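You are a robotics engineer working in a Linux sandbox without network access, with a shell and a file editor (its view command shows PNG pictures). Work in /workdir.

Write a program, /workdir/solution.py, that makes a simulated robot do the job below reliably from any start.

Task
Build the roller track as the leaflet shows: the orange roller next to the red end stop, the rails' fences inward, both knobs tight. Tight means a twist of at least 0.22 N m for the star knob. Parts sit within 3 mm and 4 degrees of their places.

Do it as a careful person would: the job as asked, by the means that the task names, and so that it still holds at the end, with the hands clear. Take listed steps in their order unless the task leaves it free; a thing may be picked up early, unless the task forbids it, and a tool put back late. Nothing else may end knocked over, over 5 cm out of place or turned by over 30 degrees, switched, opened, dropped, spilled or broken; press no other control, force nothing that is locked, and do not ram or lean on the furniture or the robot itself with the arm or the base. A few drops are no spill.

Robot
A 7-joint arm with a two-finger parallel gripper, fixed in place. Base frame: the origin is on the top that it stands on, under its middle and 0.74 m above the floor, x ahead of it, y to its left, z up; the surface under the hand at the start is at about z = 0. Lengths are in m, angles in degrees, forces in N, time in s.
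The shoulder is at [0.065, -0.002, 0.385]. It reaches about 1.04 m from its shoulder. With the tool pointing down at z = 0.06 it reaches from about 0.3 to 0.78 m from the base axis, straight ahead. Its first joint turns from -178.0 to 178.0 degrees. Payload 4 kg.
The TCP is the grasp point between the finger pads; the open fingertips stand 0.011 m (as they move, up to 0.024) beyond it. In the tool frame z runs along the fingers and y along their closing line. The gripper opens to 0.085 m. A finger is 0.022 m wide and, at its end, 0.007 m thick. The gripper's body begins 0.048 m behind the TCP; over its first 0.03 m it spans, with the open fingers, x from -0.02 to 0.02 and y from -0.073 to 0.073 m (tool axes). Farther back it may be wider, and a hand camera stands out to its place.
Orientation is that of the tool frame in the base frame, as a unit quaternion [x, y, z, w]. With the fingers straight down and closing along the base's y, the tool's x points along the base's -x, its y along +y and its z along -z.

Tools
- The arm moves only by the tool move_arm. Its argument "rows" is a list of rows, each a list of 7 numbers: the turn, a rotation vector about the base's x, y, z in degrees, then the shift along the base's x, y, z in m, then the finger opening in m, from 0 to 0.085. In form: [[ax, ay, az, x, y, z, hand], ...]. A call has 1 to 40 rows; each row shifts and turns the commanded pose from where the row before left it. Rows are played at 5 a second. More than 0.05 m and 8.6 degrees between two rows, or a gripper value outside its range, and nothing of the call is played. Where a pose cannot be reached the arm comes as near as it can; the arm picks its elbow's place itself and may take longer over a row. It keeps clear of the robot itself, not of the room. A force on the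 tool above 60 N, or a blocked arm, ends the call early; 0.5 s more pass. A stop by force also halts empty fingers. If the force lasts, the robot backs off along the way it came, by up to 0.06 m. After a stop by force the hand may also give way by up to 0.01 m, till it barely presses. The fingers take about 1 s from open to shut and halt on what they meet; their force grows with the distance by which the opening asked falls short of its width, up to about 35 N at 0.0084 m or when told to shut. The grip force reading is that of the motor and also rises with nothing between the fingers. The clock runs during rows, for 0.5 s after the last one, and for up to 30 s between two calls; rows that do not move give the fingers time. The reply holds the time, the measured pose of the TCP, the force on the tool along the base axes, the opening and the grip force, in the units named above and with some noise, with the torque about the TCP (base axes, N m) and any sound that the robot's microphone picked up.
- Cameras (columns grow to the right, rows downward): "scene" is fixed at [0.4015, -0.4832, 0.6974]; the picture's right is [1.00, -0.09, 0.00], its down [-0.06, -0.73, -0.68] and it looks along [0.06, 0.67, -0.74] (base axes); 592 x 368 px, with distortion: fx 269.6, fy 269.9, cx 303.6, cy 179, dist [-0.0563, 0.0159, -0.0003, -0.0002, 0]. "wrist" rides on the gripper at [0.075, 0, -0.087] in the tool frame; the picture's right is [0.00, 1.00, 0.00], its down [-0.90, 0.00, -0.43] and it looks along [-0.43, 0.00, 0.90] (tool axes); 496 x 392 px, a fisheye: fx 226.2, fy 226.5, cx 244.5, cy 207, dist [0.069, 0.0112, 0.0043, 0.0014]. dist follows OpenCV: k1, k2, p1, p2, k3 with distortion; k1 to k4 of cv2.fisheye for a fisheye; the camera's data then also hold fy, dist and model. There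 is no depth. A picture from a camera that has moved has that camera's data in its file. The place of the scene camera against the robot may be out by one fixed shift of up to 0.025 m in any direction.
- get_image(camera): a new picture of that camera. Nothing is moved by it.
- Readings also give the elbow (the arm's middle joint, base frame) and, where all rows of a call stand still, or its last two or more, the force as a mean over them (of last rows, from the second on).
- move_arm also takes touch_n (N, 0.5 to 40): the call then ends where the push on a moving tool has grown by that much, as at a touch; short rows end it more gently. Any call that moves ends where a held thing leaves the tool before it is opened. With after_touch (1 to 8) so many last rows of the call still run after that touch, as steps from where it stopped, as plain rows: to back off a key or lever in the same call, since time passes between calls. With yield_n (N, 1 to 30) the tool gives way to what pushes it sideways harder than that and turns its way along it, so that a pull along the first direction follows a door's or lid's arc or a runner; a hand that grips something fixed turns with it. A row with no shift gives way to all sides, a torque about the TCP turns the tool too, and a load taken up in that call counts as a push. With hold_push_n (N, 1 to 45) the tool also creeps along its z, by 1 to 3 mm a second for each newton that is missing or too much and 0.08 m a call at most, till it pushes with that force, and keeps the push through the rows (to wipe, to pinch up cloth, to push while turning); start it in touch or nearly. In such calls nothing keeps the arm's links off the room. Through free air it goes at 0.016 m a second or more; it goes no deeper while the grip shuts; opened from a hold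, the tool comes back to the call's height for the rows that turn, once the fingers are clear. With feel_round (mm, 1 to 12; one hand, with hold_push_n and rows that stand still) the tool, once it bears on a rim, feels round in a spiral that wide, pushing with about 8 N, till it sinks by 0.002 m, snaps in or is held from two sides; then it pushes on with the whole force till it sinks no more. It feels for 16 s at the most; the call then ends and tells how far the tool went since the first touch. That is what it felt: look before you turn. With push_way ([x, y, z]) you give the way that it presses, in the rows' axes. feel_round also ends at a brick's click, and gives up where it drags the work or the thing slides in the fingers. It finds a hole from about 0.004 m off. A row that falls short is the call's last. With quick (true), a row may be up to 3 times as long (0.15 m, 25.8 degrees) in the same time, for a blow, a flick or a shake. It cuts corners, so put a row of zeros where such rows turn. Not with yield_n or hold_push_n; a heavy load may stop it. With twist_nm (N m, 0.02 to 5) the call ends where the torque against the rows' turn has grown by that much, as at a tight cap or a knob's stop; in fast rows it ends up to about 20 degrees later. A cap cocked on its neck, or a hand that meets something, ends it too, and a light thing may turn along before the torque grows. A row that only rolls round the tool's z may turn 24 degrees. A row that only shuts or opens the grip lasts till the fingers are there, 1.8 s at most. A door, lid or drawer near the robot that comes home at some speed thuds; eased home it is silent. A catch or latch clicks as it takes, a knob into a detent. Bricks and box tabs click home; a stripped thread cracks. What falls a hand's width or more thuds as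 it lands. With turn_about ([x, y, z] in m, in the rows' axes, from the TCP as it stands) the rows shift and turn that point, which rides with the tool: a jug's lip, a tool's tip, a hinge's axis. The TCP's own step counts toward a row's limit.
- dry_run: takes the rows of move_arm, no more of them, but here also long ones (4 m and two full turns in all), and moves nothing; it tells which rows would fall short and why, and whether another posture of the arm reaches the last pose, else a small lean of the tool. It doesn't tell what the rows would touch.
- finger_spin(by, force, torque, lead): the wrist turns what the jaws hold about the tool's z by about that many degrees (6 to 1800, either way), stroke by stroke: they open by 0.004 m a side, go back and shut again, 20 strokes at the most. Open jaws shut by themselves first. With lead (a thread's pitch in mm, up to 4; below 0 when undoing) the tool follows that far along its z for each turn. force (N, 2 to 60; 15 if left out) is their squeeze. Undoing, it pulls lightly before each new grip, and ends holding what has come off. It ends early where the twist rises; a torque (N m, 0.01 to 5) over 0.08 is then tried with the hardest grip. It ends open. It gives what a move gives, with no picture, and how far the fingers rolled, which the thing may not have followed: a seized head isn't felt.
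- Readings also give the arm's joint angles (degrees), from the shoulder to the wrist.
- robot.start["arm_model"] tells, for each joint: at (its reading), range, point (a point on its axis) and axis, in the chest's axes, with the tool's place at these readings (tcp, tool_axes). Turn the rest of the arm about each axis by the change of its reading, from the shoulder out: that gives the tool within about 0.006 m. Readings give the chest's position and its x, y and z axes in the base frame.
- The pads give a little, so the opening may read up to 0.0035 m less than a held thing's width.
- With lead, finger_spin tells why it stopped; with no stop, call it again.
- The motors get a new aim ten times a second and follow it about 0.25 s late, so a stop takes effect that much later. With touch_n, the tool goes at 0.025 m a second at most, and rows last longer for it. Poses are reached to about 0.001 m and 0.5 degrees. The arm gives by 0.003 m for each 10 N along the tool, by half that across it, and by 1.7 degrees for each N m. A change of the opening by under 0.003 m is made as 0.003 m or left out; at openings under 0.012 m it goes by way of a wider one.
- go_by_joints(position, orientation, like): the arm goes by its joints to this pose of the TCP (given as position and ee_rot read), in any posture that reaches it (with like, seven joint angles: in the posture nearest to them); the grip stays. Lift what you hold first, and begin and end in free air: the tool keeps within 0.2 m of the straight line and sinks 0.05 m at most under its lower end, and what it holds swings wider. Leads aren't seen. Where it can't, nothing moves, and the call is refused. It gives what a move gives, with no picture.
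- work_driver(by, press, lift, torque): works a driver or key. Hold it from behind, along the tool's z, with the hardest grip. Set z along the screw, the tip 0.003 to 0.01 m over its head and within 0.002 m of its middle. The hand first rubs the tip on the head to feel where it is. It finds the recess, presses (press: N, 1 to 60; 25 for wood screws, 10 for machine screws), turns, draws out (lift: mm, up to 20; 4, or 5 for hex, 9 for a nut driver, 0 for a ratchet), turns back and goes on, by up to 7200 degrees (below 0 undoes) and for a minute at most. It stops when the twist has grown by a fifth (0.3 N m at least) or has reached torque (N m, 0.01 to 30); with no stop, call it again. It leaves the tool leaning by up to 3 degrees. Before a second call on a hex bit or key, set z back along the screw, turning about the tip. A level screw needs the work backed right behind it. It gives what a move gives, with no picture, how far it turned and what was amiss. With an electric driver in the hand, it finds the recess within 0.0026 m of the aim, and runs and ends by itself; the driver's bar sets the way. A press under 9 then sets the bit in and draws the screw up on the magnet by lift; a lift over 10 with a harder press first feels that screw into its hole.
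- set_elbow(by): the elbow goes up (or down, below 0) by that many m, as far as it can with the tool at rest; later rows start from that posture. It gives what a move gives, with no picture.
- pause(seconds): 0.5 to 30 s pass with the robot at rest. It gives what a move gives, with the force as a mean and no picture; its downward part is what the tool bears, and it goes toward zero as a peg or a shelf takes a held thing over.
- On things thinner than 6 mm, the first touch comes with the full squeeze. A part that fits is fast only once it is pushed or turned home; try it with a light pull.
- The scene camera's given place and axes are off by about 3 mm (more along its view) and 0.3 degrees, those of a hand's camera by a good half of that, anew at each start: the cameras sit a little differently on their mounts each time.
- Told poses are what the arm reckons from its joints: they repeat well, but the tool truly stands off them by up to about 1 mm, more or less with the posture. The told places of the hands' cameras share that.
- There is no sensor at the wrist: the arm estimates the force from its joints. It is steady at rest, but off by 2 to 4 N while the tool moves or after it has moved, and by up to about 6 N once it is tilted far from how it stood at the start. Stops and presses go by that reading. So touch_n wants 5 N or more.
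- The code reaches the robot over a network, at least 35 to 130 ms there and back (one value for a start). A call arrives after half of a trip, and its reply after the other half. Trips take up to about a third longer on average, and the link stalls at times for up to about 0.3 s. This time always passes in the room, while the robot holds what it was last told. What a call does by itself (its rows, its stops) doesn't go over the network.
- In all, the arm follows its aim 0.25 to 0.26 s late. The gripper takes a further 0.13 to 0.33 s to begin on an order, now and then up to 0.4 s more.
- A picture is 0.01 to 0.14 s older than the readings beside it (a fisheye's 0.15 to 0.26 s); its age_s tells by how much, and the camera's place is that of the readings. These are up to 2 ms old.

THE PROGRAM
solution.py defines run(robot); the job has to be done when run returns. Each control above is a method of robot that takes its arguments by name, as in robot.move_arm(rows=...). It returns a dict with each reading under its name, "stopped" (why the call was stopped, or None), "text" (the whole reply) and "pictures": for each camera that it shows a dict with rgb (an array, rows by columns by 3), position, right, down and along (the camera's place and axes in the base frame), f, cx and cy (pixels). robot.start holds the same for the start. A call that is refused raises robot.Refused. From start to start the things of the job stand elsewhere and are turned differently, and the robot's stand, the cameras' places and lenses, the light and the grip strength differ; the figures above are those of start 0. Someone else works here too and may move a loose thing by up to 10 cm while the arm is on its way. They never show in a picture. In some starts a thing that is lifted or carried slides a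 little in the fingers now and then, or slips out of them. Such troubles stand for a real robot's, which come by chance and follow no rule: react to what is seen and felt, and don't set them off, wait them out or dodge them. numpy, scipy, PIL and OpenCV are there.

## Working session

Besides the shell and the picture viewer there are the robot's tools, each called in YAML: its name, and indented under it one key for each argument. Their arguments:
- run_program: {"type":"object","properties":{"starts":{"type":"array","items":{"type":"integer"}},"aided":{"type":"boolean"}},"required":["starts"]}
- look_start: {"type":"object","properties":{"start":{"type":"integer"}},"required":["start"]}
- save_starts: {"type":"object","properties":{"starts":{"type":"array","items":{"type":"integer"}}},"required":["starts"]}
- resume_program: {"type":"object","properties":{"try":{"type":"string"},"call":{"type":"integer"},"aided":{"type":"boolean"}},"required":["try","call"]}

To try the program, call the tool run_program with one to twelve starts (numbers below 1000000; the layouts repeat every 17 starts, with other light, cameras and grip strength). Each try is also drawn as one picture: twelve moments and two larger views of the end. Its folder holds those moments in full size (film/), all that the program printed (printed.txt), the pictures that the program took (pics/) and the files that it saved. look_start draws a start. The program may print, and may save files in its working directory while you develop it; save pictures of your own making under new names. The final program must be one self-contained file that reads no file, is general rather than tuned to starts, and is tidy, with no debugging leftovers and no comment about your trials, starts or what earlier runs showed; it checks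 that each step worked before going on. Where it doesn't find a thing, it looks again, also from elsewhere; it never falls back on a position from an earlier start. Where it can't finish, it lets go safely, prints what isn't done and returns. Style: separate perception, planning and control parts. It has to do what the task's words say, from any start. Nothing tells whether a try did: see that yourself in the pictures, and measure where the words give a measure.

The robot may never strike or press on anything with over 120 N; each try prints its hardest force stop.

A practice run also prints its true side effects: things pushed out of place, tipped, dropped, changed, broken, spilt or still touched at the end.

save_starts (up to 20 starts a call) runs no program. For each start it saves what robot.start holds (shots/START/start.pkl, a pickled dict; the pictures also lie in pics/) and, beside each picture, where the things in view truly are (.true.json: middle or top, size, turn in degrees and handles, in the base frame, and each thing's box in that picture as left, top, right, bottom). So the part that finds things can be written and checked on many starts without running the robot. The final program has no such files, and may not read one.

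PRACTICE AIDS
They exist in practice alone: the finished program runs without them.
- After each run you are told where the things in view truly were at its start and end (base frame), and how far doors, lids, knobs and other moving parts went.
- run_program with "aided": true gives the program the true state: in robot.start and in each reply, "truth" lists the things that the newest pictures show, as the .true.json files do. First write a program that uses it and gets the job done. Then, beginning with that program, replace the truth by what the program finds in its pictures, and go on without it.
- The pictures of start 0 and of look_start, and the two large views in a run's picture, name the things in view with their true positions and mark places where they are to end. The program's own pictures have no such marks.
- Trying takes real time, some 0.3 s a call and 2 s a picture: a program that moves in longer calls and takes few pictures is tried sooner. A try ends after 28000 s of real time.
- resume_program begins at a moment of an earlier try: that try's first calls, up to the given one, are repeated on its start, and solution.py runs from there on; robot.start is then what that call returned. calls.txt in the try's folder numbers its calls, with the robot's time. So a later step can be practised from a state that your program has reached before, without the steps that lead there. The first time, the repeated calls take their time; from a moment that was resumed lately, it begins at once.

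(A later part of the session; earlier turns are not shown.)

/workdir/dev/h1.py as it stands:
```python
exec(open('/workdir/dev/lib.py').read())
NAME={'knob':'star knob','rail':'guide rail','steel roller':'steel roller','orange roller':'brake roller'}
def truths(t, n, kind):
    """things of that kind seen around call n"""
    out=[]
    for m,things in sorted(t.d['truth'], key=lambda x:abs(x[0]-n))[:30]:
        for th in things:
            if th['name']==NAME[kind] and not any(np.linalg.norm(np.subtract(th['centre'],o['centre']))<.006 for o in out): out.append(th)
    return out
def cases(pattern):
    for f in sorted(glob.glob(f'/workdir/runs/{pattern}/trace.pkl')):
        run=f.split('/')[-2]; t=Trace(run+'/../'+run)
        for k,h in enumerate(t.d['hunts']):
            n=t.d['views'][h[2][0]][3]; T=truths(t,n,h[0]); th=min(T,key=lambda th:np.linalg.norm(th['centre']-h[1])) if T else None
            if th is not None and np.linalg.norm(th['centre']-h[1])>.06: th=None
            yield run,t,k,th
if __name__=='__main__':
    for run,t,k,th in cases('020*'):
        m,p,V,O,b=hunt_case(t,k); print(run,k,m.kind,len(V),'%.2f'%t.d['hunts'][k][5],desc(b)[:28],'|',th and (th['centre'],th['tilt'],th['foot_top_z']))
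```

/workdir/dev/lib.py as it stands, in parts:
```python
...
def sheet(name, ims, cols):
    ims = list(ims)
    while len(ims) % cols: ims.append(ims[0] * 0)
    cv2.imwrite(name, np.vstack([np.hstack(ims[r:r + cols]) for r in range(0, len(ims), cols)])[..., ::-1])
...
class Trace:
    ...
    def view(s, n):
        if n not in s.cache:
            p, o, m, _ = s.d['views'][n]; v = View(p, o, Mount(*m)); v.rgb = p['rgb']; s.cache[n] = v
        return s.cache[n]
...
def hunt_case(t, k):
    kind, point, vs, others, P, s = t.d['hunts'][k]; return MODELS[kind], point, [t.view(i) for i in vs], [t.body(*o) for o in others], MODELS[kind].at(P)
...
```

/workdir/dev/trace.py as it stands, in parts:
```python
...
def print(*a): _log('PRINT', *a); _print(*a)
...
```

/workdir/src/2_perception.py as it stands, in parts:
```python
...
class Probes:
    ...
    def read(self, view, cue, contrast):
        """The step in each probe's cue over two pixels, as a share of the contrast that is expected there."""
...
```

run_program:
  starts: [0,1,3,4,5,8,10,15]
  aided: true

```text
start 0: the program ran to its end; ended at 631 s after 316 calls; force stops 0; side effects: none; picture: runs/021_start0/film.png
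truly, at the start (base frame, m): steel roller middle [0.33, 0.637, 0.019], turned -90.0 degrees; steel roller middle [0.33, 0.413, 0.019], turned -90.0 degrees; steel roller middle [0.33, 0.525, 0.019], turned -90.0 degrees; steel roller middle [0.33, 0.469, 0.019], turned -90.0 degrees; brake roller middle [0.33, 0.581, 0.019], turned -90.0 degrees; guide rail middle [0.282, -0.014, 0.013], turned -3.0 degrees; guide rail middle [0.39, -0.123, 0.013], turned 0.0 degrees; star knob middle [0.414, -0.284, 0.02], turned 42.0 degrees; star knob middle [0.331, -0.224, 0.02], turned -117.0 degrees; track frame middle [0.33, 0.2, 0.039], turned -90.0 degrees
truly, at the end (base frame, m): steel roller middle [0.33, 0.208, 0.038], turned -90.0 degrees; steel roller middle [0.33, 0.319, 0.038], turned -90.0 degrees; steel roller middle [0.331, 0.151, 0.038], turned -90.0 degrees; steel roller middle [0.33, 0.264, 0.038], turned -90.0 degrees; brake roller middle [0.388, 0.365, 0.015], turned 90.0 degrees; guide rail middle [0.282, -0.014, 0.013], turned -3.0 degrees; guide rail middle [0.39, -0.123, 0.013], turned 0.0 degrees; star knob middle [0.414, -0.284, 0.02], turned 42.0 degrees; star knob middle [0.331, -0.224, 0.02], turned -117.0 degrees; track frame middle [0.33, 0.2, 0.039], turned -90.0 degrees; leaflet middle [0.636, 0.245, 0.133], turned -86.0 degrees
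DROP steel roller 14 of 14
Setback: the steel roller slipped out of the fingers
DROP orange roller 10 of 13
Setback: the orange roller slipped out of the fingers
Setback: the fingers met something on their way to the orange roller
Setback: the fingers met something on their way to the orange roller
Setback: the fingers met something on their way to the orange roller
Setback: the fingers met something on their way to the orange roller
Setback: the arm was held up on its way
Setback: the fingers met something on their way to the orange roller
Setback: the fingers met something on their way to the orange roller
Setback: the fingers met something on their way to the orange roller
Not done: orange roller not fitted, right rail not fitted, left rail not fitted, right knob not fitted, left knob not fitted

start 1: the program ran to its end; ended at 1208 s after 535 calls; force stops 0; side effects: none; picture: runs/021_start1/film.png
truly, at the start (base frame, m): steel roller middle [0.28, 0.587, 0.019], turned -90.0 degrees; steel roller middle [0.28, 0.363, 0.019], turned -90.0 degrees; steel roller middle [0.28, 0.475, 0.019], turned -90.0 degrees; steel roller middle [0.28, 0.419, 0.019], turned -90.0 degrees; brake roller middle [0.28, 0.531, 0.019], turned -90.0 degrees; guide rail middle [0.298, -0.07, 0.013], turned 2.0 degrees; guide rail middle [0.3, -0.156, 0.013], turned -1.0 degrees; star knob middle [0.26, -0.322, 0.02], turned 6.0 degrees; star knob middle [0.531, -0.177, 0.02], turned 26.0 degrees; leaflet middle [0.528, 0.236, 0.133], turned -88.0 degrees; track frame middle [0.28, 0.15, 0.039], turned -90.0 degrees
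truly, at the end (base frame, m): steel roller middle [0.28, 0.587, 0.019], turned -90.0 degrees; steel roller middle [0.28, 0.27, 0.038], turned -90.0 degrees; steel roller middle [0.28, 0.475, 0.019], turned -90.0 degrees; steel roller middle [0.292, 0.311, 0.015], turned -87.0 degrees; brake roller middle [0.28, 0.531, 0.019], turned -90.0 degrees; guide rail middle [0.298, -0.07, 0.013], turned 2.0 degrees; guide rail middle [0.3, -0.156, 0.013], turned -1.0 degrees; star knob middle [0.26, -0.322, 0.02], turned 6.0 degrees; leaflet middle [0.528, 0.236, 0.133], turned -88.0 degrees; track frame middle [0.28, 0.15, 0.039], turned -90.0 degrees
DROP steel roller 3 of 8
Setback: the steel roller slipped out of the fingers
Setback: the arm was held up on its way
Setback: the arm was held up on its way
Setback: the arm was held up on its way
Setback: the arm was held up on its way
Setback: the arm was held up on its way
Setback: the arm was held up on its way
Setback: the arm was held up on its way
Setback: the arm was held up on its way
Not done: steel roller 2 not fitted, steel roller 3 not fitted, steel roller 4 not fitted, orange roller not fitted, right rail not fitted, left rail not fitted, right knob not fitted, left knob not fitted

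start 3: the program ran to its end; ended at 287 s after 162 calls; force stops 0; side effects: none; picture: runs/021_start3/film.png
truly, at the start (base frame, m): steel roller middle [0.33, 0.637, 0.019], turned -90.0 degrees; steel roller middle [0.33, 0.413, 0.019], turned -90.0 degrees; steel roller middle [0.33, 0.525, 0.019], turned -90.0 degrees; steel roller middle [0.33, 0.469, 0.019], turned -90.0 degrees; brake roller middle [0.33, 0.581, 0.019], turned -90.0 degrees; guide rail middle [0.374, 0.005, 0.013], turned 3.0 degrees; guide rail middle [0.281, -0.093, 0.013], turned -8.0 degrees; star knob middle [0.145, -0.219, 0.02], turned -29.0 degrees; star knob middle [0.328, -0.179, 0.02], turned -169.0 degrees; track frame middle [0.33, 0.2, 0.039], turned -90.0 degrees
truly, at the end (base frame, m): steel roller middle [0.33, 0.208, 0.038], turned -90.0 degrees; steel roller middle [0.331, 0.319, 0.038], turned -90.0 degrees; steel roller middle [0.331, 0.151, 0.038], turned -90.0 degrees; steel roller middle [0.33, 0.265, 0.038], turned -90.0 degrees; brake roller middle [0.351, 0.075, 0.048], turned 111.0 degrees; guide rail middle [0.374, 0.005, 0.013], turned 3.0 degrees; guide rail middle [0.281, -0.093, 0.013], turned -8.0 degrees; star knob middle [0.145, -0.219, 0.02], turned -29.0 degrees; star knob middle [0.328, -0.179, 0.02], turned -169.0 degrees; track frame middle [0.33, 0.2, 0.039], turned -90.0 degrees; leaflet middle [0.623, 0.285, 0.133], turned -87.0 degrees
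DROP steel roller 3 of 8
Setback: the steel roller slipped out of the fingers
DROP orange roller 14 of 14
Setback: the orange roller slipped out of the fingers
Setback: the hand can't get at the orange roller
Not done: orange roller not fitted, right rail not fitted, left rail not fitted, right knob not fitted, left knob not fitted

start 4: the program ran to its end; ended at 217 s after 134 calls; force stops 0; side effects: none; picture: runs/021_start4/film.png
truly, at the start (base frame, m): steel roller middle [0.33, 0.737, 0.019], turned -90.0 degrees; steel roller middle [0.33, 0.513, 0.019], turned -90.0 degrees; steel roller middle [0.33, 0.625, 0.019], turned -90.0 degrees; steel roller middle [0.33, 0.569, 0.019], turned -90.0 degrees; brake roller middle [0.33, 0.681, 0.019], turned -90.0 degrees; guide rail middle [0.329, 0.087, 0.013], turned -8.0 degrees; guide rail middle [0.354, -0.044, 0.013], turned 15.0 degrees; star knob middle [0.151, -0.095, 0.02], turned -124.0 degrees; star knob middle [0.283, -0.14, 0.02], turned -111.0 degrees; track frame middle [0.33, 0.3, 0.039], turned -90.0 degrees
truly, at the end (base frame, m): steel roller middle [0.33, 0.308, 0.038], turned -90.0 degrees; steel roller middle [0.329, 0.421, 0.038], turned -90.0 degrees; steel roller middle [0.33, 0.251, 0.038], turned -90.0 degrees; steel roller middle [0.33, 0.363, 0.038], turned -90.0 degrees; brake roller middle [0.366, 0.388, 0.056], turned -84.0 degrees; guide rail middle [0.329, 0.087, 0.013], turned -8.0 degrees; guide rail middle [0.354, -0.044, 0.013], turned 15.0 degrees; star knob middle [0.151, -0.095, 0.02], turned -124.0 degrees; star knob middle [0.283, -0.14, 0.02], turned -111.0 degrees; track frame middle [0.33, 0.3, 0.039], turned -90.0 degrees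; leaflet middle [0.631, 0.32, 0.133], turned -105.0 degrees
DROP orange roller 6 of 14
Setback: the orange roller slipped out of the fingers
Setback: the hand can't get at the orange roller
Not done: orange roller not fitted, right rail not fitted, left rail not fitted, right knob not fitted, left knob not fitted

start 5: the program ran to its end; ended at 645 s after 306 calls; force stops 0; side effects: none; picture: runs/021_start5/film.png
truly, at the start (base frame, m): steel roller middle [0.28, 0.537, 0.019], turned -90.0 degrees; steel roller middle [0.28, 0.313, 0.019], turned -90.0 degrees; steel roller middle [0.28, 0.425, 0.019], turned -90.0 degrees; steel roller middle [0.28, 0.369, 0.019], turned -90.0 degrees; brake roller middle [0.28, 0.481, 0.019], turned -90.0 degrees; guide rail middle [0.283, -0.136, 0.013], turned -7.0 degrees; guide rail middle [0.28, -0.225, 0.013], turned 4.0 degrees; star knob middle [0.248, -0.332, 0.02], turned -22.0 degrees; star knob middle [0.392, -0.349, 0.02], turned 40.0 degrees; leaflet middle [0.553, 0.183, 0.133], turned -94.0 degrees; track frame middle [0.28, 0.1, 0.039], turned -90.0 degrees
truly, at the end (base frame, m): steel roller middle [0.28, 0.164, 0.038], turned -90.0 degrees; steel roller middle [0.281, 0.369, 0.019], turned -90.0 degrees; steel roller middle [0.281, 0.22, 0.038], turned -90.0 degrees; steel roller middle [0.282, 0.34, 0.025], turned 90.0 degrees; brake roller middle [0.28, 0.481, 0.019], turned -90.0 degrees; guide rail middle [0.283, -0.136, 0.013], turned -7.0 degrees; guide rail middle [0.28, -0.225, 0.013], turned 4.0 degrees; star knob middle [0.248, -0.332, 0.02], turned -22.0 degrees; star knob middle [0.392, -0.349, 0.02], turned 40.0 degrees; track frame middle [0.28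, 0.1, 0.039], turned -90.0 degrees; leaflet middle [0.553, 0.183, 0.133], turned -94.0 degrees
DROP steel roller 3 of 5
Setback: the steel roller slipped out of the fingers
Setback: the steel roller 1 does not go into its seat
Setback: the hand can't get at the steel roller
Not done: steel roller 3 not fitted, steel roller 4 not fitted, orange roller not fitted, right rail not fitted, left rail not fitted, right knob not fitted, left knob not fitted

start 8: the program ran to its end; ended at 672 s after 338 calls; force stops 0; side effects: none; picture: runs/021_start8/film.png
truly, at the start (base frame, m): steel roller middle [0.33, 0.737, 0.019], turned -90.0 degrees; steel roller middle [0.33, 0.513, 0.019], turned -90.0 degrees; steel roller middle [0.33, 0.625, 0.019], turned -90.0 degrees; steel roller middle [0.33, 0.569, 0.019], turned -90.0 degrees; brake roller middle [0.33, 0.681, 0.019], turned -90.0 degrees; guide rail middle [0.333, 0.096, 0.013], turned -5.0 degrees; guide rail middle [0.294, -0.033, 0.013], turned 3.0 degrees; star knob middle [0.256, -0.191, 0.02], turned -147.0 degrees; star knob middle [0.393, -0.116, 0.02], turned 37.0 degrees; leaflet middle [0.594, 0.246, 0.133], turned -92.0 degrees; track frame middle [0.33, 0.3, 0.039], turned -90.0 degrees
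truly, at the end (base frame, m): steel roller middle [0.331, 0.307, 0.038], turned -90.0 degrees; steel roller middle [0.329, 0.42, 0.038], turned -90.0 degrees; steel roller middle [0.33, 0.251, 0.038], turned -90.0 degrees; steel roller middle [0.33, 0.364, 0.038], turned -90.0 degrees; brake roller middle [0.33, 0.196, 0.038], turned -90.0 degrees; guide rail middle [0.231, 0.3, 0.059], turned 90.0 degrees; guide rail middle [0.428, 0.299, 0.059], turned -90.0 degrees; star knob middle [0.433, 0.3, 0.076], turned -111.0 degrees; star knob middle [0.227, 0.3, 0.076], turned -29.0 degrees; leaflet middle [0.594, 0.246, 0.133], turned -92.0 degrees; track frame middle [0.33, 0.3, 0.039], turned -90.0 degrees
DROP steel roller 12 of 12
Setback: the steel roller slipped out of the fingers
DROP rail 22 of 23
Setback: the rail slipped out of the fingers
DROP knob 10 of 23
Setback: the knob slipped out of the fingers
The roller track is built.

start 10: the program ran to its end; ended at 1130 s after 508 calls; force stops 0; side effects: none; picture: runs/021_start10/film.png
truly, at the start (base frame, m): steel roller middle [0.33, 0.637, 0.019], turned -90.0 degrees; steel roller middle [0.33, 0.413, 0.019], turned -90.0 degrees; steel roller middle [0.33, 0.525, 0.019], turned -90.0 degrees; steel roller middle [0.33, 0.469, 0.019], turned -90.0 degrees; brake roller middle [0.33, 0.581, 0.019], turned -90.0 degrees; guide rail middle [0.276, -0.036, 0.013], turned -1.0 degrees; guide rail middle [0.349, -0.099, 0.013], turned -2.0 degrees; star knob middle [0.282, -0.17, 0.02], turned -129.0 degrees; star knob middle [0.525, -0.213, 0.02], turned -48.0 degrees; track frame middle [0.33, 0.2, 0.039], turned -90.0 degrees
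truly, at the end (base frame, m): steel roller middle [0.33, 0.152, 0.038], turned -90.0 degrees; steel roller middle [0.331, 0.32, 0.038], turned -90.0 degrees; steel roller middle [0.329, 0.208, 0.038], turned -90.0 degrees; steel roller middle [0.33, 0.264, 0.038], turned -90.0 degrees; brake roller middle [0.331, 0.096, 0.038], turned -90.0 degrees; guide rail middle [0.429, 0.199, 0.059], turned -90.0 degrees; guide rail middle [0.231, 0.2, 0.059], turned 90.0 degrees; star knob middle [0.433, 0.2, 0.076], turned -62.0 degrees; star knob middle [0.227, 0.2, 0.076], turned 20.0 degrees; track frame middle [0.33, 0.2, 0.039], turned -90.0 degrees; leaflet middle [0.628, 0.257, 0.133], turned -96.0 degrees
DROP steel roller 4 of 14
Setback: the steel roller slipped out of the fingers
DROP orange roller 7 of 14
Setback: the orange roller slipped out of the fingers
DROP rail 13 of 18
Setback: the rail slipped out of the fingers
Setback: the rail is not where it was seen
Setback: the rail is not where it was seen
Setback: the rail is not where it was seen
DROP knob 12 of 19
Setback: the knob slipped out of the fingers
The roller track is built.

start 15: the program ran to its end; ended at 447 s after 228 calls; force stops 0; side effects: none; picture: runs/021_start15/film.png
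truly, at the start (base frame, m): steel roller middle [0.613, 0.146, 0.019], turned -135.0 degrees; steel roller middle [0.455, -0.012, 0.019], turned -135.0 degrees; steel roller middle [0.534, 0.067, 0.019], turned -135.0 degrees; steel roller middle [0.494, 0.028, 0.019], turned -135.0 degrees; brake roller middle [0.573, 0.107, 0.019], turned -135.0 degrees; guide rail middle [0.13, -0.305, 0.013], turned -43.0 degrees; guide rail middle [0.031, -0.32, 0.013], turned -55.0 degrees; star knob middle [-0.104, -0.353, 0.02], turned 168.0 degrees; star knob middle [0.095, -0.617, 0.02], turned -117.0 degrees; leaflet middle [0.453, -0.462, 0.133], turned -134.0 degrees; track frame middle [0.304, -0.163, 0.039], turned -135.0 degrees
truly, at the end (base frame, m): steel roller middle [0.269, -0.196, 0.038], turned -135.0 degrees; steel roller middle [0.388, -0.077, 0.038], turned -135.0 degrees; steel roller middle [0.349, -0.117, 0.038], turned -135.0 degrees; steel roller middle [0.431, -0.061, 0.015], turned 49.0 degrees; brake roller middle [0.573, 0.107, 0.019], turned -135.0 degrees; guide rail middle [0.13, -0.305, 0.013], turned -43.0 degrees; guide rail middle [0.031, -0.32, 0.013], turned -55.0 degrees; star knob middle [-0.104, -0.353, 0.02], turned 168.0 degrees; star knob middle [0.095, -0.617, 0.02], turned -117.0 degrees; track frame middle [0.304, -0.163, 0.039], turned -135.0 degrees; leaflet middle [0.453, -0.462, 0.133], turned -134.0 degrees
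DROP steel roller 4 of 9
Setback: the steel roller slipped out of the fingers
Setback: the hand can't get at the steel roller
Not done: steel roller 3 not fitted, orange roller not fitted, right rail not fitted, left rail not fitted, right knob not fitted, left knob not fitted
```

```bash
cd /workdir; grep "HUNT\|RIGHT\|PRINT" runs/021_start{0,1,3,4,5,8,10,15}/trace.txt | cut -c6-170; grep -n -B7 "held up" runs/021_start1/trace.txt | head -24 | cut -c1-260
```

```text
021_start0/trace.txt:PRINT DROP steel roller 14 of 14
021_start0/trace.txt:PRINT Setback: the steel roller slipped out of the fingers
021_start0/trace.txt:    HUNT0 steel roller [330. 206.  32.] 4 views 5s s0.52 n775 [332. 208.  38.] tilt 0 z [ 0. -0.  1.] x [-1.  0.  0.] OK
021_start0/trace.txt:PRINT DROP orange roller 10 of 13
021_start0/trace.txt:PRINT Setback: the orange roller slipped out of the fingers
021_start0/trace.txt:PRINT Setback: the fingers met something on their way to the orange roller
021_start0/trace.txt:PRINT Setback: the fingers met something on their way to the orange roller
021_start0/trace.txt:PRINT Setback: the fingers met something on their way to the orange roller
021_start0/trace.txt:PRINT Setback: the fingers met something on their way to the orange roller
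021_start0/trace.txt:PRINT Setback: the arm was held up on its way
021_start0/trace.txt:PRINT Setback: the fingers met something on their way to the orange roller
021_start0/trace.txt:PRINT Setback: the fingers met something on their way to the orange roller
021_start0/trace.txt:PRINT Setback: the fingers met something on their way to the orange roller
021_start0/trace.txt:PRINT Not done: orange roller not fitted, right rail not fitted, left rail not fitted, right knob not fitted, left knob not fitted
021_start1/trace.txt:PRINT DROP steel roller 3 of 8
021_start1/trace.txt:PRINT Setback: the steel roller slipped out of the fingers
021_start1/trace.txt:    HUNT0 steel roller [293. 376.  14.] 4 views 5s s0.15 n623 [280. 407.  -3.] tilt 2 z [-0.02 -0.02  1.  ] x [0.66 0.75 0.03] no
021_start1/trace.txt:    HUNT1 steel roller [303. 376.  15.] 4 views 4s s0.16 n647 [282. 408.  -5.] tilt 2 z [0.02 0.03 1.  ] x [ 0.66  0.75 -0.04] no
021_start1/trace.txt:    HUNT2 steel roller [302. 376.  14.] 4 views 3s s0.12 n668 [276. 407.   2.] tilt 2 z [ 0.02 -0.03  1.  ] x [-0.68  0.73  0.03] no
021_start1/trace.txt:    HUNT3 steel roller [ -77. -531.  111.] 3 views 2s s0.06 n616 [ -17. -600.  109.] tilt 9 z [-0.15  0.03  0.99] x [ 0.97 -0.18  0.15] no
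021_start1/trace.txt:    HUNT4 steel roller [303. 375.  17.] 4 views 3s s0.14 n640 [275. 408.   1.] tilt 0 z [ 0. -0.  1.] x [ 0.68 -0.73 -0.01] no
021_start1/trace.txt:    HUNT5 steel roller [306. 376.  17.] 4 views 4s s0.14 n648 [275. 408.   1.] tilt 0 z [ 0. -0.  1.] x [ 0.69 -0.73 -0.01] no
021_start1/trace.txt:    HUNT6 steel roller [305. 376.  16.] 4 views 4s s0.13 n648 [283. 407.  -0.] tilt 1 z [-0.02 -0.02  1.  ] x [0.68 0.74 0.02] no
021_start1/trace.txt:    HUNT7 steel roller [306. 376.  16.] 4 views 4s s0.15 n659 [283. 405.  -0.] tilt 2 z [-0.03 -0.03  1.  ] x [-0.68 -0.73 -0.04] no
021_start1/trace.txt:    HUNT8 steel roller [305. 374.  11.] 4 views 4s s0.15 n642 [282. 407.  -5.] tilt 1 z [0.01 0.02 1.  ] x [-0.66 -0.75  0.02] no
021_start1/trace.txt:    HUNT9 steel roller [304. 375.  13.] 4 views 3s s0.15 n659 [283. 405.  -0.] tilt 2 z [-0.03 -0.03  1.  ] x [-0.68 -0.74 -0.04] no
021_start1/trace.txt:    HUNT10 steel roller [304. 375.  13.] 4 views 4s s0.14 n630 [275. 408.   2.] tilt 1 z [ 0.02 -0.02  1.  ] x [ 0.68 -0.73 -0.02] no
021_start1/trace.txt:    HUNT11 steel roller [303. 374.  13.] 4 views 4s s0.13 n648 [283. 406.   0.] tilt 2 z [-0.03 -0.03  1.  ] x [-0.68 -0.73 -0.04] no
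021_start1/trace.txt:PRINT Setback: the arm was held up on its way
021_start1/trace.txt:    HUNT12 steel roller [277. 380.  53.] 4 views 4s s0.23 n787 [324. 381.  12.] tilt 0 z [-0. -0.  1.] x [ 0.05 -1.   -0.  ] no
021_start1/trace.txt:    HUNT13 steel roller [280. 380.  52.] 4 views 4s s0.25 n805 [326. 381.  11.] tilt 1 z [-0.    0.02  1.  ] x [ 0.01 -1.    0.02] no
021_start1/trace.txt:    HUNT14 steel roller [-74. 497. 106.] 4 views 3s s0.00 n755 [-228.  538.   94.] tilt 6 z [-0.01  0.11  0.99] x [-0.14  0.98 -0.11] no
021_start1/trace.txt:    HUNT15 steel roller [276. 380.  53.] 4 views 4s s0.26 n794 [325. 381.  10.] tilt 1 z [-0.    0.01  1.  ] x [ 0.01 -1.    0.01] no
021_start1/trace.txt:    HUNT16 steel roller [314. 376.  11.] 4 views 4s s0.13 n672 [276. 407.  -4.] tilt 3 z [-0.03  0.04  1.  ] x [-0.68  0.73 -0.05] no
021_start1/trace.txt:    HUNT17 steel roller [313. 378.  15.] 4 views 5s s0.14 n722 [284. 405.   3.] tilt 5 z [-0.06 -0.06  1.  ] x [0.7  0.71 0.08] no
021_start1/trace.txt:    HUNT18 steel roller [316. 377.  10.] 4 views 4s s0.17 n646 [281. 407.  -5.] tilt 1 z [0.01 0.02 1.  ] x [-0.66 -0.75  0.02] no
021_start1/trace.txt:    HUNT19 steel roller [-178.  424.   79.] 3 views 2s s0.00 n660 [-277.  418.   79.] tilt 3 z [0.01 0.04 1.  ] x [ 0.12  0.99 -0.05] no
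021_start1/trace.txt:PRINT Setback: the arm was held up on its way
021_start1/trace.txt:    HUNT20 steel roller [284. 375.  25.] 4 views 5s s0.13 n698 [275. 407.   6.] tilt 5 z [ 0.06 -0.06  1.  ] x [ 0.69 -0.72 -0.09] no
021_start1/trace.txt:    HUNT21 steel roller [281. 374.  25.] 4 views 5s s0.15 n600 [278. 410.  -1.] tilt 0 z [-0.01  0.01  1.  ] x [-0.65  0.76 -0.01] no
021_start1/trace.txt:    HUNT22 steel roller [274. 373.  25.] 4 views 4s s0.12 n725 [272. 405.   1.] tilt 0 z [ 0. -0.  1.] x [ 0.73 -0.68 -0.01] no
021_start1/trace.txt:    HUNT23 steel roller [282. 374.  24.] 4 views 4s s0.12 n659 [275. 408.   3.] tilt 2 z [ 0.02 -0.02  1.  ] x [ 0.7  -0.72 -0.03] no
021_start1/trace.txt:PRINT Setback: the arm was held up on its way
021_start1/trace.txt:PRINT Setback: the arm was held up on its way
021_start1/trace.txt:PRINT Setback: the arm was held up on its way
021_start1/trace.txt:PRINT Setback: the arm was held up on its way
021_start1/trace.txt:PRINT Setback: the arm was held up on its way
021_start1/trace.txt:PRINT Setback: the arm was held up on its way
021_start1/trace.txt:PRINT Not done: steel roller 2 not fitted, steel roller 3 not fitted, steel roller 4 not fitted, orange roller not fitted, right rail not fitted
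021_start3/trace.txt:PRINT DROP steel roller 3 of 8
021_start3/trace.txt:PRINT Setback: the steel roller slipped out of the fingers
021_start3/trace.txt:PRINT DROP orange roller 14 of 14
021_start3/trace.txt:PRINT Setback: the orange roller slipped out of the fingers
021_start3/trace.txt:    HUNT0 orange roller [350.  80.  52.] 4 views 6s s0.66 n800 [351.  76.  48.] tilt 13 z [-0.22 -0.03  0.98] x [0.97 0.08 0.22] OK
021_start3/trace.txt:PRINT Setback: the hand can't get at the orange roller
021_start3/trace.txt:PRINT Not done: orange roller not fitted, right rail not fitted, left rail not fitted, right knob not fitted, left knob not fitted
021_start4/trace.txt:PRINT DROP orange roller 6 of 14
021_start4/trace.txt:PRINT Setback: the orange roller slipped out of the fingers
021_start4/trace.txt:    HUNT0 orange roller [364. 390.  62.] 4 views 5s s0.83 n856 [366. 389.  56.] tilt 6 z [-0.11  0.    0.99] x [ 0.99 -0.06  0.11] OK
021_start4/trace.txt:PRINT Setback: the hand can't get at the orange roller
021_start4/trace.txt:PRINT Not done: orange roller not fitted, right rail not fitted, left rail not fitted, right knob not fitted, left knob not fitted
021_start5/trace.txt:PRINT DROP steel roller 3 of 5
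021_start5/trace.txt:PRINT Setback: the steel roller slipped out of the fingers
021_start5/trace.txt:    HUNT0 steel roller [295. 326.  10.] 4 views 4s s0.08 n844 [274. 323.  16.] tilt 4 z [-0.07 -0.02  1.  ] x [0.97 0.23 0.07] no
021_start5/trace.txt:    HUNT1 steel roller [287. 326.  11.] 4 views 4s s0.10 n774 [299. 326.   0.] tilt 1 z [-0.02 -0.01  1.  ] x [-0.95 -0.31 -0.02] no
021_start5/trace.txt:    HUNT2 steel roller [287. 325.  10.] 4 views 4s s0.10 n780 [299. 327.   3.] tilt 1 z [-0.01 -0.    1.  ] x [0.96 0.29 0.02] no
021_start5/trace.txt:    HUNT3 steel roller [275. 320.   9.] 4 views 3s s0.10 n797 [262. 326.   4.] tilt 3 z [ 0.06 -0.02  1.  ] x [-0.95  0.3   0.06] no
021_start5/trace.txt:    HUNT4 steel roller [265. 323.  13.] 4 views 4s s0.08 n836 [306. 315.   6.] tilt 0 z [ 0. -0.  1.] x [-0.96  0.29  0.01] no
021_start5/trace.txt:    HUNT5 steel roller [291. 321.  10.] 4 views 3s s0.09 n774 [298. 319.  -5.] tilt 4 z [-0.06  0.02  1.  ] x [-0.96  0.28 -0.07] no
021_start5/trace.txt:    HUNT6 steel roller [270. 327.  36.] 4 views 3s s0.10 n810 [262. 318.   3.] tilt 3 z [0.05 0.01 1.  ] x [ 0.96  0.28 -0.05] no
021_start5/trace.txt:    HUNT7 steel roller [286. 328.   9.] 4 views 3s s0.11 n802 [262. 317.   4.] tilt 3 z [0.06 0.02 1.  ] x [-0.96 -0.27  0.06] no
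021_start5/trace.txt:    HUNT8 steel roller [280. 323.   9.] 4 views 5s s0.07 n811 [263. 322.  15.] tilt 1 z [-0.01 -0.    1.  ] x [-0.96 -0.27 -0.01] no
021_start5/trace.txt:    HUNT9 steel roller [281. 325.  10.] 4 views 5s s0.12 n750 [267. 326.   0.] tilt 0 z [ 0. -0.  1.] x [-0.96  0.28  0.  ] no
021_start5/trace.txt:    HUNT10 steel roller [279. 317.  10.] 4 views 4s s0.10 n790 [308. 329.   3.] tilt 2 z [0.03 0.01 1.  ] x [ 0.95  0.31 -0.03] no
021_start5/trace.txt:    HUNT11 steel roller [269. 325.  10.] 4 views 3s s0.08 n739 [262. 324.  -4.] tilt 1 z [-0.02 -0.01  1.  ] x [-0.96 -0.29 -0.02] no
021_start5/trace.txt:PRINT Setback: the steel roller 1 does not go into its seat
021_start5/trace.txt:PRINT Setback: the hand can't get at the steel roller
021_start5/trace.txt:PRINT Not done: steel roller 3 not fitted, steel roller 4 not fitted, orange roller not fitted, right rail not fitted, left rail not fitted, rig
021_start8/trace.txt:PRINT DROP steel roller 12 of 12
021_start8/trace.txt:PRINT Setback: the steel roller slipped out of the fingers
021_start8/trace.txt:    HUNT0 steel roller [328. 308.  46.] 4 views 5s s0.56 n781 [331. 308.  38.] tilt 0 z [ 0. -0.  1.] x [-1.    0.01  0.  ] OK
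021_start8/trace.txt:PRINT DROP rail 22 of 23
021_start8/trace.txt:PRINT Setback: the rail slipped out of the fingers
021_start8/trace.txt:    HUNT1 rail [395. 295.  58.] 4 views 30s s0.81 n1032 [395. 295.  65.] tilt 3 z [-0.06  0.    1.  ] x [-0. -1.  0.] OK
021_start8/trace.txt:PRINT DROP knob 10 of 23
021_start8/trace.txt:PRINT Setback: the knob slipped out of the fingers
021_start8/trace.txt:    HUNT2 knob [376.  83.  16.] 4 views 14s s0.80 n413 [377.  79.  16.] tilt 81 z [0.45 0.88 0.16] x [ 0.5  -0.1  -0.86] OK
021_start8/trace.txt:    RIGHT 5s [377.  79.  16.] tilt 81 z [0.45 0.88 0.16] x [ 0.5  -0.1  -0.86] take [21.89  0.38  0.03 41.01 10.79  0.86] put [  33.62    0.33  
021_start8/trace.txt:PRINT The roller track is built.
021_start10/trace.txt:PRINT DROP steel roller 4 of 14
021_start10/trace.txt:PRINT Setback: the steel roller slipped out of the fingers
021_start10/trace.txt:PRINT DROP orange roller 7 of 14
021_start10/trace.txt:PRINT Setback: the orange roller slipped out of the fingers
021_start10/trace.txt:    HUNT0 orange roller [347. 361.  45.] 4 views 5s s0.84 n834 [350. 360.  41.] tilt 18 z [-0.29  0.1   0.95] x [-0.89  0.32 -0.31] OK
021_start10/trace.txt:PRINT DROP rail 13 of 18
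021_start10/trace.txt:PRINT Setback: the rail slipped out of the fingers
021_start10/trace.txt:    HUNT1 rail [316. 145.  71.] 4 views 31s s0.77 n1091 [315. 147.  80.] tilt 7 z [0.02 0.11 0.99] x [ 0.3   0.95 -0.11] OK
021_start10/trace.txt:PRINT Setback: the rail is not where it was seen
021_start10/trace.txt:    HUNT2 rail [311. 146.  67.] 4 views 21s s0.75 n1090 [315. 147.  80.] tilt 6 z [0.02 0.11 0.99] x [ 0.3   0.95 -0.11] OK
021_start10/trace.txt:PRINT Setback: the rail is not where it was seen
021_start10/trace.txt:    HUNT3 rail [319. 142.  78.] 4 views 27s s0.77 n1108 [315. 147.  80.] tilt 6 z [0.04 0.11 0.99] x [ 0.3   0.95 -0.11] OK
021_start10/trace.txt:PRINT Setback: the rail is not where it was seen
021_start10/trace.txt:PRINT DROP knob 12 of 19
021_start10/trace.txt:PRINT Setback: the knob slipped out of the fingers
021_start10/trace.txt:    HUNT4 knob [350. 416.  50.] 4 views 14s s0.09 n445 [355. 458.   5.] tilt 88 z [-0.97  0.23  0.03] x [-0.13 -0.44 -0.89] no
021_start10/trace.txt:    HUNT5 knob [-116.  363.   28.] 3 views 7s s0.12 n313 [-153.  351.   38.] tilt 31 z [-0.12 -0.49  0.86] x [-0.36 -0.79 -0.5 ] no
021_start10/trace.txt:    HUNT6 knob [372. -49.  26.] 4 views 15s s0.78 n418 [374. -51.  15.] tilt 81 z [-0.82  0.55  0.16] x [-0.39 -0.33 -0.86] OK
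021_start10/trace.txt:    RIGHT 3s [374. -51.  15.] tilt 81 z [-0.82  0.55  0.16] x [-0.39 -0.33 -0.86] take [-10.18   0.33   0.03 -23.94   4.05   0.29] put [ -32.04
021_start10/trace.txt:    HUNT7 knob [ 303. -165.   31.] 4 views 13s s0.82 n412 [ 298. -162.   15.] tilt 80 z [0.91 0.37 0.17] x [-0.06  0.53 -0.85] OK
021_start10/trace.txt:    RIGHT 2s [ 298. -162.   15.] tilt 80 z [0.91 0.37 0.17] x [-0.06  0.53 -0.85] take [-24.58   0.34   0.03  46.98  10.29   0.81] put [  7.14 
021_start10/trace.txt:PRINT The roller track is built.
021_start15/trace.txt:PRINT DROP steel roller 4 of 9
021_start15/trace.txt:PRINT Setback: the steel roller slipped out of the fingers
021_start15/trace.txt:    HUNT0 steel roller [479. -16.  16.] 4 views 3s s0.18 n623 [486.  21.  -2.] tilt 1 z [-0.02 -0.    1.  ] x [-1.   -0.09 -0.02] no
021_start15/trace.txt:    HUNT1 steel roller [488. -22.  13.] 4 views 4s s0.16 n623 [485.  20.   0.] tilt 4 z [-0.06 -0.    1.  ] x [-0.99 -0.08 -0.06] no
021_start15/trace.txt:    HUNT2 steel roller [480.  18.  10.] 4 views 4s s0.12 n670 [482.  24.  -0.] tilt 0 z [-0.  0.  1.] x [ 0.01 -1.    0.  ] no
021_start15/trace.txt:    HUNT3 steel roller [480.  19.  10.] 4 views 3s s0.15 n628 [484.  24.   3.] tilt 2 z [-0.   -0.04  1.  ] x [-0.03 -1.   -0.04] no
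021_start15/trace.txt:    HUNT4 steel roller [479.  17.   9.] 4 views 4s s0.13 n634 [484.  24.   1.] tilt 1 z [-0.   -0.02  1.  ] x [-0.02 -1.   -0.02] no
021_start15/trace.txt:    HUNT5 steel roller [480.  18.  10.] 4 views 4s s0.15 n734 [482.  19.  -9.] tilt 0 z [-0.    0.01  1.  ] x [ 0.01  1.   -0.01] no
021_start15/trace.txt:    HUNT6 steel roller [488. -23.  12.] 4 views 4s s0.17 n631 [485.  21.   0.] tilt 4 z [-0.06 -0.    1.  ] x [-0.99 -0.08 -0.06] no
021_start15/trace.txt:    HUNT7 steel roller [480.  19.  10.] 4 views 4s s0.14 n630 [483.  24.   1.] tilt 1 z [ 0.   -0.01  1.  ] x [0.02 1.   0.01] no
021_start15/trace.txt:PRINT Setback: the hand can't get at the steel roller
021_start15/trace.txt:PRINT Not done: steel roller 3 not fitted, orange roller not fitted, right rail not fitted, left rail not fitted, right knob not fitted, left k
189-#229 488.4 hunt.examine.look.shoot.rest 0  [0.3437, 0.3124, 0.1576] y56.7 p0.1 r25.0 F [1.1, -0.1, 0.6] T [-0.21, 0.16, 0.07] g 0.0853 0.1 J [70, 62, 69, 104, 109, -90, -98]
190-#231 490.8 _tr.travel.follow 9  [0.3246, 0.4083, 0.1707] y57.2 p25.2 r0.1 F [-0.2, -0.3, 0.9] T [-0.08, -0.03, -0.17] g 0.0853 0.1 J [84, 74, 75, 66, 125, -103, -143] miss [-0.5 -0.1  0.2 -0.   0.1  0.1]
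191-#232 491.8 hunt.examine.look.shoot.rest 0  [0.3249, 0.4082, 0.171] y57.1 p25.1 r0.3 F [-0.3, -0.2, 0.8] T [-0.08, -0.05, -0.15] g 0.0853 0.0 J [84, 74, 75, 66, 124, -103, -143]
192-#234 494.2 _tr.travel.follow 9  [0.2309, 0.3866, 0.1589] y56.9 p-0.0 r-25.0 F [-0.1, 0.2, -1.6] T [-0.1, -0.12, -0.09] g 0.0853 0.1 J [125, 79, 90, 104, 121, -73, -147] miss [ 1.   0.4  0.3  0.1 -0.1 -0.1]
193-#235 495.3 hunt.examine.look.shoot.rest 0  [0.2309, 0.3864, 0.1588] y56.9 p-0.0 r-25.0 F [0.0, 0.0, -1.7] T [-0.16, -0.08, -0.08] g 0.0853 0.0 J [125, 79, 90, 104, 121, -73, -147]
194-    HUNT11 steel roller [303. 374.  13.] 4 views 4s s0.13 n648 [283. 406.   0.] tilt 2 z [-0.03 -0.03  1.  ] x [-0.68 -0.73 -0.04] no
195-#237 503.2 _tr.travel.follow 14  [0.2437, 0.4403, 0.1584] y15.8 p-0.3 r-7.2 F [-0.1, -0.7, -0.6] T [-0.02, -0.03, -0.15] g 0.0439 0.1 J [106, 97, 117, 94, 92, -116, -175] out of reach, approached as far as the arm can: row 10 (row 10: joint 6, 7 at its end
196:PRINT Setback: the arm was held up on its way
--
285-#355 748.9 hunt.examine.look.shoot.rest 0  [-0.1458, 0.3674, 0.2285] y119.4 p-13.0 r-0.2 F [1.5, -0.5, -0.1] T [-0.1, 0.22, -0.05] g 0.0847 0.2 J [172, 59, 96, 121, 107, -74, -109]
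286-#357 751.1 _tr.travel.follow 8  [-0.1033, 0.4302, 0.2248] y119.3 p0.2 r25.0 F [1.0, 0.1, 2.2] T [0.0, -0.02, -0.02] g 0.0847 0.0 J [134, 59, 74, 94, 112, -98, -108] miss [ 0.7 -0.4  0.8 -0.1 -0.1  0.1]
287-#358 752.1 hunt.examine.look.shoot.rest 0  [-0.1038, 0.4302, 0.2251] y119.3 p0.1 r24.9 F [1.0, 0.0, 2.1] T [-0.01, -0.02, -0.03] g 0.0847 0.0 J [134, 59, 74, 94, 112, -98, -108]
288-#360 754.6 _tr.travel.follow 8  [-0.1972, 0.4594, 0.2364] y118.9 p25.0 r0.0 F [0.0, -1.0, -0.4] T [-0.1, 0.12, -0.09] g 0.0847 0.1 J [140, 69, 71, 50, 128, -111, -152] miss [ 0.5  0.1 -0.7  0.1  0.1 -0.3]
289-#361 755.6 hunt.examine.look.shoot.rest 0  [-0.197, 0.4596, 0.2367] y118.8 p24.9 r0.2 F [0.1, -1.0, -0.5] T [-0.08, 0.11, -0.09] g 0.0847 0.0 J [140, 69, 71, 50, 128, -111, -152]
290-    HUNT19 steel roller [-178.  424.   79.] 3 views 2s s0.00 n660 [-277.  418.   79.] tilt 3 z [0.01 0.04 1.  ] x [ 0.12  0.99 -0.05] no
291-#363 761.2 _tr.travel.follow 14  [0.0401, 0.4298, 0.3197] y92.7 p-11.1 r-0.3 F [1.3, 0.4, -0.2] T [-0.14, 0.2, -0.06] g 0.0847 0.0 J [148, 33, 84, 109, 136, -62, -135] out of reach, approached as far as the arm can: row 13 (row 13: the arm would meet the r
292:PRINT Setback: the arm was held up on its way
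--
346-#435 892.6 _ad.survey.shoot.rest 0  [0.5302, 0.1719, 0.321] y20.0 p-14.8 r0.2 F [0.2, -0.1, 0.3] T [-0.19, 0.05, -0.07] g 0.0847 0.2 J [69, 44, 86, 101, 123, -69, -130]
347-#437 895.8 _tr.travel.follow 13  [0.5299, -0.171, 0.3199] y-20.1 p-15.0 r-0.3 F [0.3, 1.1, -0.4] T [-0.19, 0.11, -0.1] g 0.0847 0.0 J [29, 45, 88, 101, 122, -70, -130] miss [-0.3  0.3 -0.5 -0.3  0.1 -0.2]
348-#438 896.8 _ad.survey.shoot.rest 0  [0.53, -0.1707, 0.3199] y-20.0 p-15.1 r-0.3 F [0.4, 0.9, -0.2] T [-0.18, 0.13, -0.09] g 0.0847 0.0 J [29, 45, 88, 101, 122, -70, -130]
349-#440 900.0 _tr.travel.follow 13  [0.3101, -0.4336, 0.3205] y-59.9 p-14.9 r-0.0 F [0.7, 0.9, -0.5] T [-0.3, 0.12, -0.11] g 0.0847 0.1 J [-10, 46, 89, 101, 121, -72, -129] miss [ 0.  -0.1  0.1  0.1  0.1  0.1]
350-#441 901.1 _ad.survey.shoot.rest 0  [0.3104, -0.4334, 0.3207] y-59.8 p-14.9 r-0.1 F [0.6, 1.1, -0.3] T [-0.34, 0.1, -0.11] g 0.0847 0.1 J [-10, 46, 89, 101, 121, -72, -129]
351-    stock 19.7s [('leaflet', 0.432, 0.234, 0.001, 2), ('orange roller', 0.279, 0.531, 0.019, 0), ('rail', 0.298, -0.065, 0.0, 2), ('rail', 0.3, -0.152, -0.001, 0), ('knob', 0.26, -0.321, -0.0, 6), ('knob', 0.531, -0.176, -0.0, 27), ('steel roller', 0.279, 
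```

```bash
cd /workdir && grep -n -B5 "fingers met\|held up" runs/021_start0/trace.txt | head -34 | cut -c1-250; ls runs/021_start0/film
```

```text
168-    fit98 v44 best_of.settle orange roller s0.91 n159 moved [-0.91  0.36 -0.89  0.    0.05 -0.16] at [389.5 365.   16.1] 0.3
169-#165 283.1 take.follow 2  [0.3894, 0.3826, 0.069] y0.3 p-0.1 r-17.9 F [-1.4, 0.3, -0.4] T [-0.08, -0.2, 0.07] g 0.0445 0.0 J [76, 66, 41, 77, -30, 62, -32] miss [ 0.3  0.4 -0.2  0.1 -0.1  0.1]
170-#166 284.2 take.look.shoot.rest 0  [0.3894, 0.3824, 0.0692] y0.3 p-0.2 r-17.9 F [-1.6, 0.2, -0.5] T [-0.06, -0.23, 0.09] g 0.0445 0.1 J [76, 66, 41, 77, -30, 62, -32]
171-    fit99 v45 best_of.settle orange roller s0.94 n144 moved [ 0.04  0.16 -0.15 -0.    0.08  0.04] at [389.5 365.2  16. ] 0.3
172-#168 286.6 take.feel_to 1 ['touch_n'] [0.3895, 0.3733, 0.0421] y-0.1 p-0.0 r-17.9 F [0.0, 0.4, 1.3] T [0.03, -0.03, 0.02] g 0.0445 0.0 J [76, 68, 41, 79, -32, 59, -31] stopped in row 1: touch miss [ 0.4  1.7  6.5  0.1 -0.1 -0.4]
173:PRINT Setback: the fingers met something on their way to the orange roller
--
189-    fit113 v51 best_of.settle orange roller s0.89 n159 moved [-0.53  0.33 -1.89  0.    0.05  0.03] at [389.6 364.9  16.2] 0.2
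190-#189 338.9 take.follow 2  [0.3897, 0.3823, 0.0689] y0.3 p-0.1 r-18.1 F [1.6, -1.1, -0.1] T [0.15, 0.25, -0.06] g 0.0439 0.2 J [71, 63, 30, 77, -19, 59, -40] miss [ 0.4  0.3 -0.4 -0.1 -0.1  0.1]
191-#190 339.9 take.look.shoot.rest 0  [0.3894, 0.3819, 0.0691] y0.3 p-0.1 r-18.1 F [1.6, -1.4, -0.3] T [0.16, 0.24, -0.06] g 0.0439 0.0 J [71, 63, 30, 77, -19, 59, -40]
192-    fit114 v52 best_of.settle orange roller s0.92 n144 moved [-0.31  0.18 -0.4   0.    0.11  0.03] at [389.3 365.1  15.8] 0.3
193-#192 342.4 take.feel_to 1 ['touch_n'] [0.3885, 0.3736, 0.0421] y0.5 p0.1 r-17.9 F [1.3, -0.2, 0.5] T [-0.19, 0.31, -0.04] g 0.0439 0.1 J [71, 65, 30, 78, -20, 56, -39] stopped in row 1: touch miss [-1.   2.1  6.7  0.   0.   0.1]
194:PRINT Setback: the fingers met something on their way to the orange roller
--
210-    fit131 v58 best_of.settle orange roller s0.91 n159 moved [-0.62  0.32 -1.33  0.   -0.01 -0.1 ] at [389.6 365.1  16.2] 0.2
211-#213 399.8 take.follow 2  [0.3898, 0.3825, 0.0694] y0.3 p0.2 r-18.1 F [1.1, 3.4, -1.2] T [-0.53, 0.19, -0.05] g 0.0437 0.2 J [75, 65, 39, 77, -27, 62, -34] miss [ 0.4  0.3  0.4 -0.1  0.  -0.1]
212-#214 400.9 take.look.shoot.rest 0  [0.3897, 0.3826, 0.0697] y0.4 p0.2 r-18.1 F [1.1, 3.5, -1.2] T [-0.54, 0.2, -0.05] g 0.0437 0.1 J [75, 65, 39, 77, -27, 62, -34]
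213-    fit132 v59 best_of.settle orange roller s0.94 n144 moved [-0.2   0.27 -0.47  0.    0.04  0.01] at [389.4 365.3  15.7] 0.2
214-#216 403.3 take.feel_to 1 ['touch_n'] [0.3893, 0.3732, 0.0414] y0.4 p0.2 r-18.1 F [1.1, -0.3, 0.5] T [-0.2, 0.19, -0.01] g 0.0437 0.1 J [74, 67, 37, 79, -28, 58, -33] stopped in row 1: touch miss [ 0.   1.9  6.  -0.1 -0.  -0. ]
215:PRINT Setback: the fingers met something on their way to the orange roller
--
231-    fit146 v65 best_of.settle orange roller s0.91 n159 moved [-0.77  0.33 -0.77  0.    0.06  0.08] at [389.6 365.   16.4] 0.3
232-#237 454.6 take.follow 2  [0.3891, 0.3828, 0.0691] y0.4 p-0.4 r-17.8 F [-0.9, 1.0, -1.4] T [-0.29, -0.13, 0.04] g 0.0439 0.1 J [74, 64, 36, 78, -24, 60, -36] miss [-0.2  0.4 -0.3  0.1 -0.3  0.1]
233-#238 455.7 take.look.shoot.rest 0  [0.389, 0.3828, 0.0691] y0.5 p-0.4 r-17.8 F [-0.9, 0.9, -1.2] T [-0.28, -0.13, 0.04] g 0.0439 0.2 J [74, 64, 36, 78, -24, 60, -36]
234-    fit147 v66 best_of.settle orange roller s0.92 n144 moved [-0.15  0.1  -0.46  0.    0.12 -0.04] at [389.5 365.1  16. ] 0.3
235-#240 458.1 take.feel_to 1 ['touch_n'] [0.389, 0.3737, 0.0418] y0.4 p0.1 r-17.9 F [-0.7, -1.2, -0.3] T [-0.08, 0.07, -0.05] g 0.0437 0.1 J [73, 66, 35, 79, -26, 57, -35] stopped in row 1: touch miss [-0.4  2.1  6.2 -0.  -0.  -0.1]
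236:PRINT Setback: the fingers met something on their way to the orange roller
237-#241 459.0 _bu.let_go 2  [0.3892, 0.3727, 0.1116] y0.2 p-0.1 r-17.8 F [-0.6, 0.6, -0.9] T [-0.15, -0.1, 0.03] g 0.0439 0.1 J [74, 59, 37, 79, -22, 63, -35] miss [ 0.2 -1.  -0.2  0.1 -0.1 -0.1]
238-#242 464.2 _tr.travel.follow 26  [0.2311, 0.4045, 0.3195] y53.4 p-9.3 r-6.8 F [1.2, 1.8, -2.4] T [-0.12, 0.04, -0.06] g 0.0853 0.1 J [78, 18, 5, 102, 9, 52, -24] stops so far: 1 stopped in row 19: the arm was blocked (arm near the robot's body) m
239-#243 465.8 survey._tr.travel.follow.rest 0  [0.2316, 0.4045, 0.3194] y53.4 p-9.3 r-6.8 F [1.2, 1.8, -2.5] T [-0.13, 0.04, -0.06] g 0.0853 0.1 J [78, 18, 5, 102, 9, 52, -24] stops so far: 1
240:PRINT Setback: the arm was held up on its way
--
256-    fit164 v72 best_of.settle orange roller s0.92 n159 moved [-0.78  0.41 -1.49  0.    0.02 -0.11] at [389.6 365.   15.9] 0.2
257-#264 513.3 take.follow 2  [0.3892, 0.3822, 0.0692] y0.3 p0.4 r-18.1 F [0.5, 0.1, -0.3] T [-0.17, -0.04, -0.07] g 0.0439 0.1 J [72, 64, 33, 77, -22, 61, -38] stops so far: 1 miss [ 0.1 -0.   0.  -0.1  0.2 -0. ]
00_0s.png
01_42s.png
02_59s.png
03_86s.png
04_116s.png
05_167s.png
06_197s.png
07_247s.png
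08_336s.png
09_451s.png
10_536s.png
11_631s.png
```

```bash
cd /workdir && cat > dev/g1.py <<'E'
exec(open('/workdir/dev/h1.py').read().split("if __name__")[0])
ims=[]
t=Trace('021_start0'); ims.append(cv2.resize(t.view(44).rgb,None,fx=1.3,fy=1.3))
for run,k in (('021_start1',0),('021_start3',0),('021_start4',0),('021_start5',0),('021_start15',0)):
    t=Trace(run); m,p,V,O,b=hunt_case(t,k); ims.append(cv2.resize(V[0].rgb,None,fx=1.3,fy=1.3))
sheet('/workdir/m1.png',ims,3)
E
python3 dev/g1.py; sed -n 238p runs/021_start0/trace.txt; python3 - <<'E'
import re,glob,numpy as np
for run in ('017','019'):
  for f in sorted(glob.glob(f'/workdir/runs/{run}*/trace.txt')):
    J=np.array([eval(m) for m in re.findall(r' J (\[[^]]*\])',open(f).read())]); print(f.split('/')[-2],J.min(0),J.max(0))
E
```

```text
#242 464.2 _tr.travel.follow 26  [0.2311, 0.4045, 0.3195] y53.4 p-9.3 r-6.8 F [1.2, 1.8, -2.4] T [-0.12, 0.04, -0.06] g 0.0853 0.1 J [78, 18, 5, 102, 9, 52, -24] stops so far: 1 stopped in row 19: the arm was blocked (arm near the robot's body) miss [138.   25.8  -0.4  -7.7  -4.4 -32.1]
017_start204 [-41   5 -37  38 -65  -6 -81] [ 75  78  69 142  60  75  87]
017_start205 [-53   5 -31  63 -62 -13 -69] [ 83  69  72 143  41  71  82]
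017_start206 [-40   6 -39  32 -51  -9 -96] [ 76  80  58 142  64  73  81]
017_start207 [-88   5 -35  39 -81 -20 -81] [ 80  78  73 143  47  76  89]
017_start209 [-94   5 -73  63 -14 -11 -96] [ 61  65  43 144  64  79  17]
017_start210 [-77   5 -43  46 -45  -7 -87] [ 46  69  32 143  58  81  78]
017_start211 [-65   5 -40  69 -43  -5 -89] [ 63  64  44 143  67  54  79]
017_start212 [-51   5 -39  31 -52 -10 -92] [ 82  80  63 142  46  71  89]
017_start213 [-71   5 -35  56 -43  -7 -88] [ 69  70  56 144  47  62  82]
017_start214 [-39   6 -34  39 -55  -7 -87] [ 81  76  72 142  72  72  84]
017_start215 [-59   6 -39  70 -41 -11 -84] [ 74  64  36 143  68  55  76]
017_start225 [ -51    5  -46   34  -43   -8 -113] [ 76  79  44 141  67  70  87]
019_start217 [-52   5 -34  38 -76 -14 -87] [ 86  79  76 143  48  77  88]
019_start218 [-43   6 -35  32 -56  -9 -87] [ 86  81  69 141  47  72  89]
019_start219 [-128    6  -55   63  -41   -4 -105] [ 27  66  26 142  83  61  76]
019_start220 [-155    6  -80   97  -34   39  -46] [ 86  39  75 121  49  59  30]
019_start221 [-34   6 -36  38 -74  -7 -83] [ 79  78  74 142  58  75  86]
019_start222 [-49   5 -29  63 -71 -18 -70] [ 96  69  80 144  41  73  83]
019_start223 [-45   6 -34  33 -70 -11 -78] [ 90  81  76 142  58  75  84]
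019_start224 [-166    5  -84   37  -30  -16  -62] [ 84  77  68 141  81  74  27]
019_start226 [-52   5 -34  64 -54 -11 -69] [ 81  64  71 144  44  77  82]
019_start227 [-81   5 -62  46 -44  -7 -91] [ 47  70  34 142  57  81  77]
019_start229 [-51   5 -10  33 -74 -11 -84] [141  82 107 142   0  90  63]
019_start242 [-43   5 -36  32 -57 -13 -89] [ 88  80  70 141  42  73  92]
```

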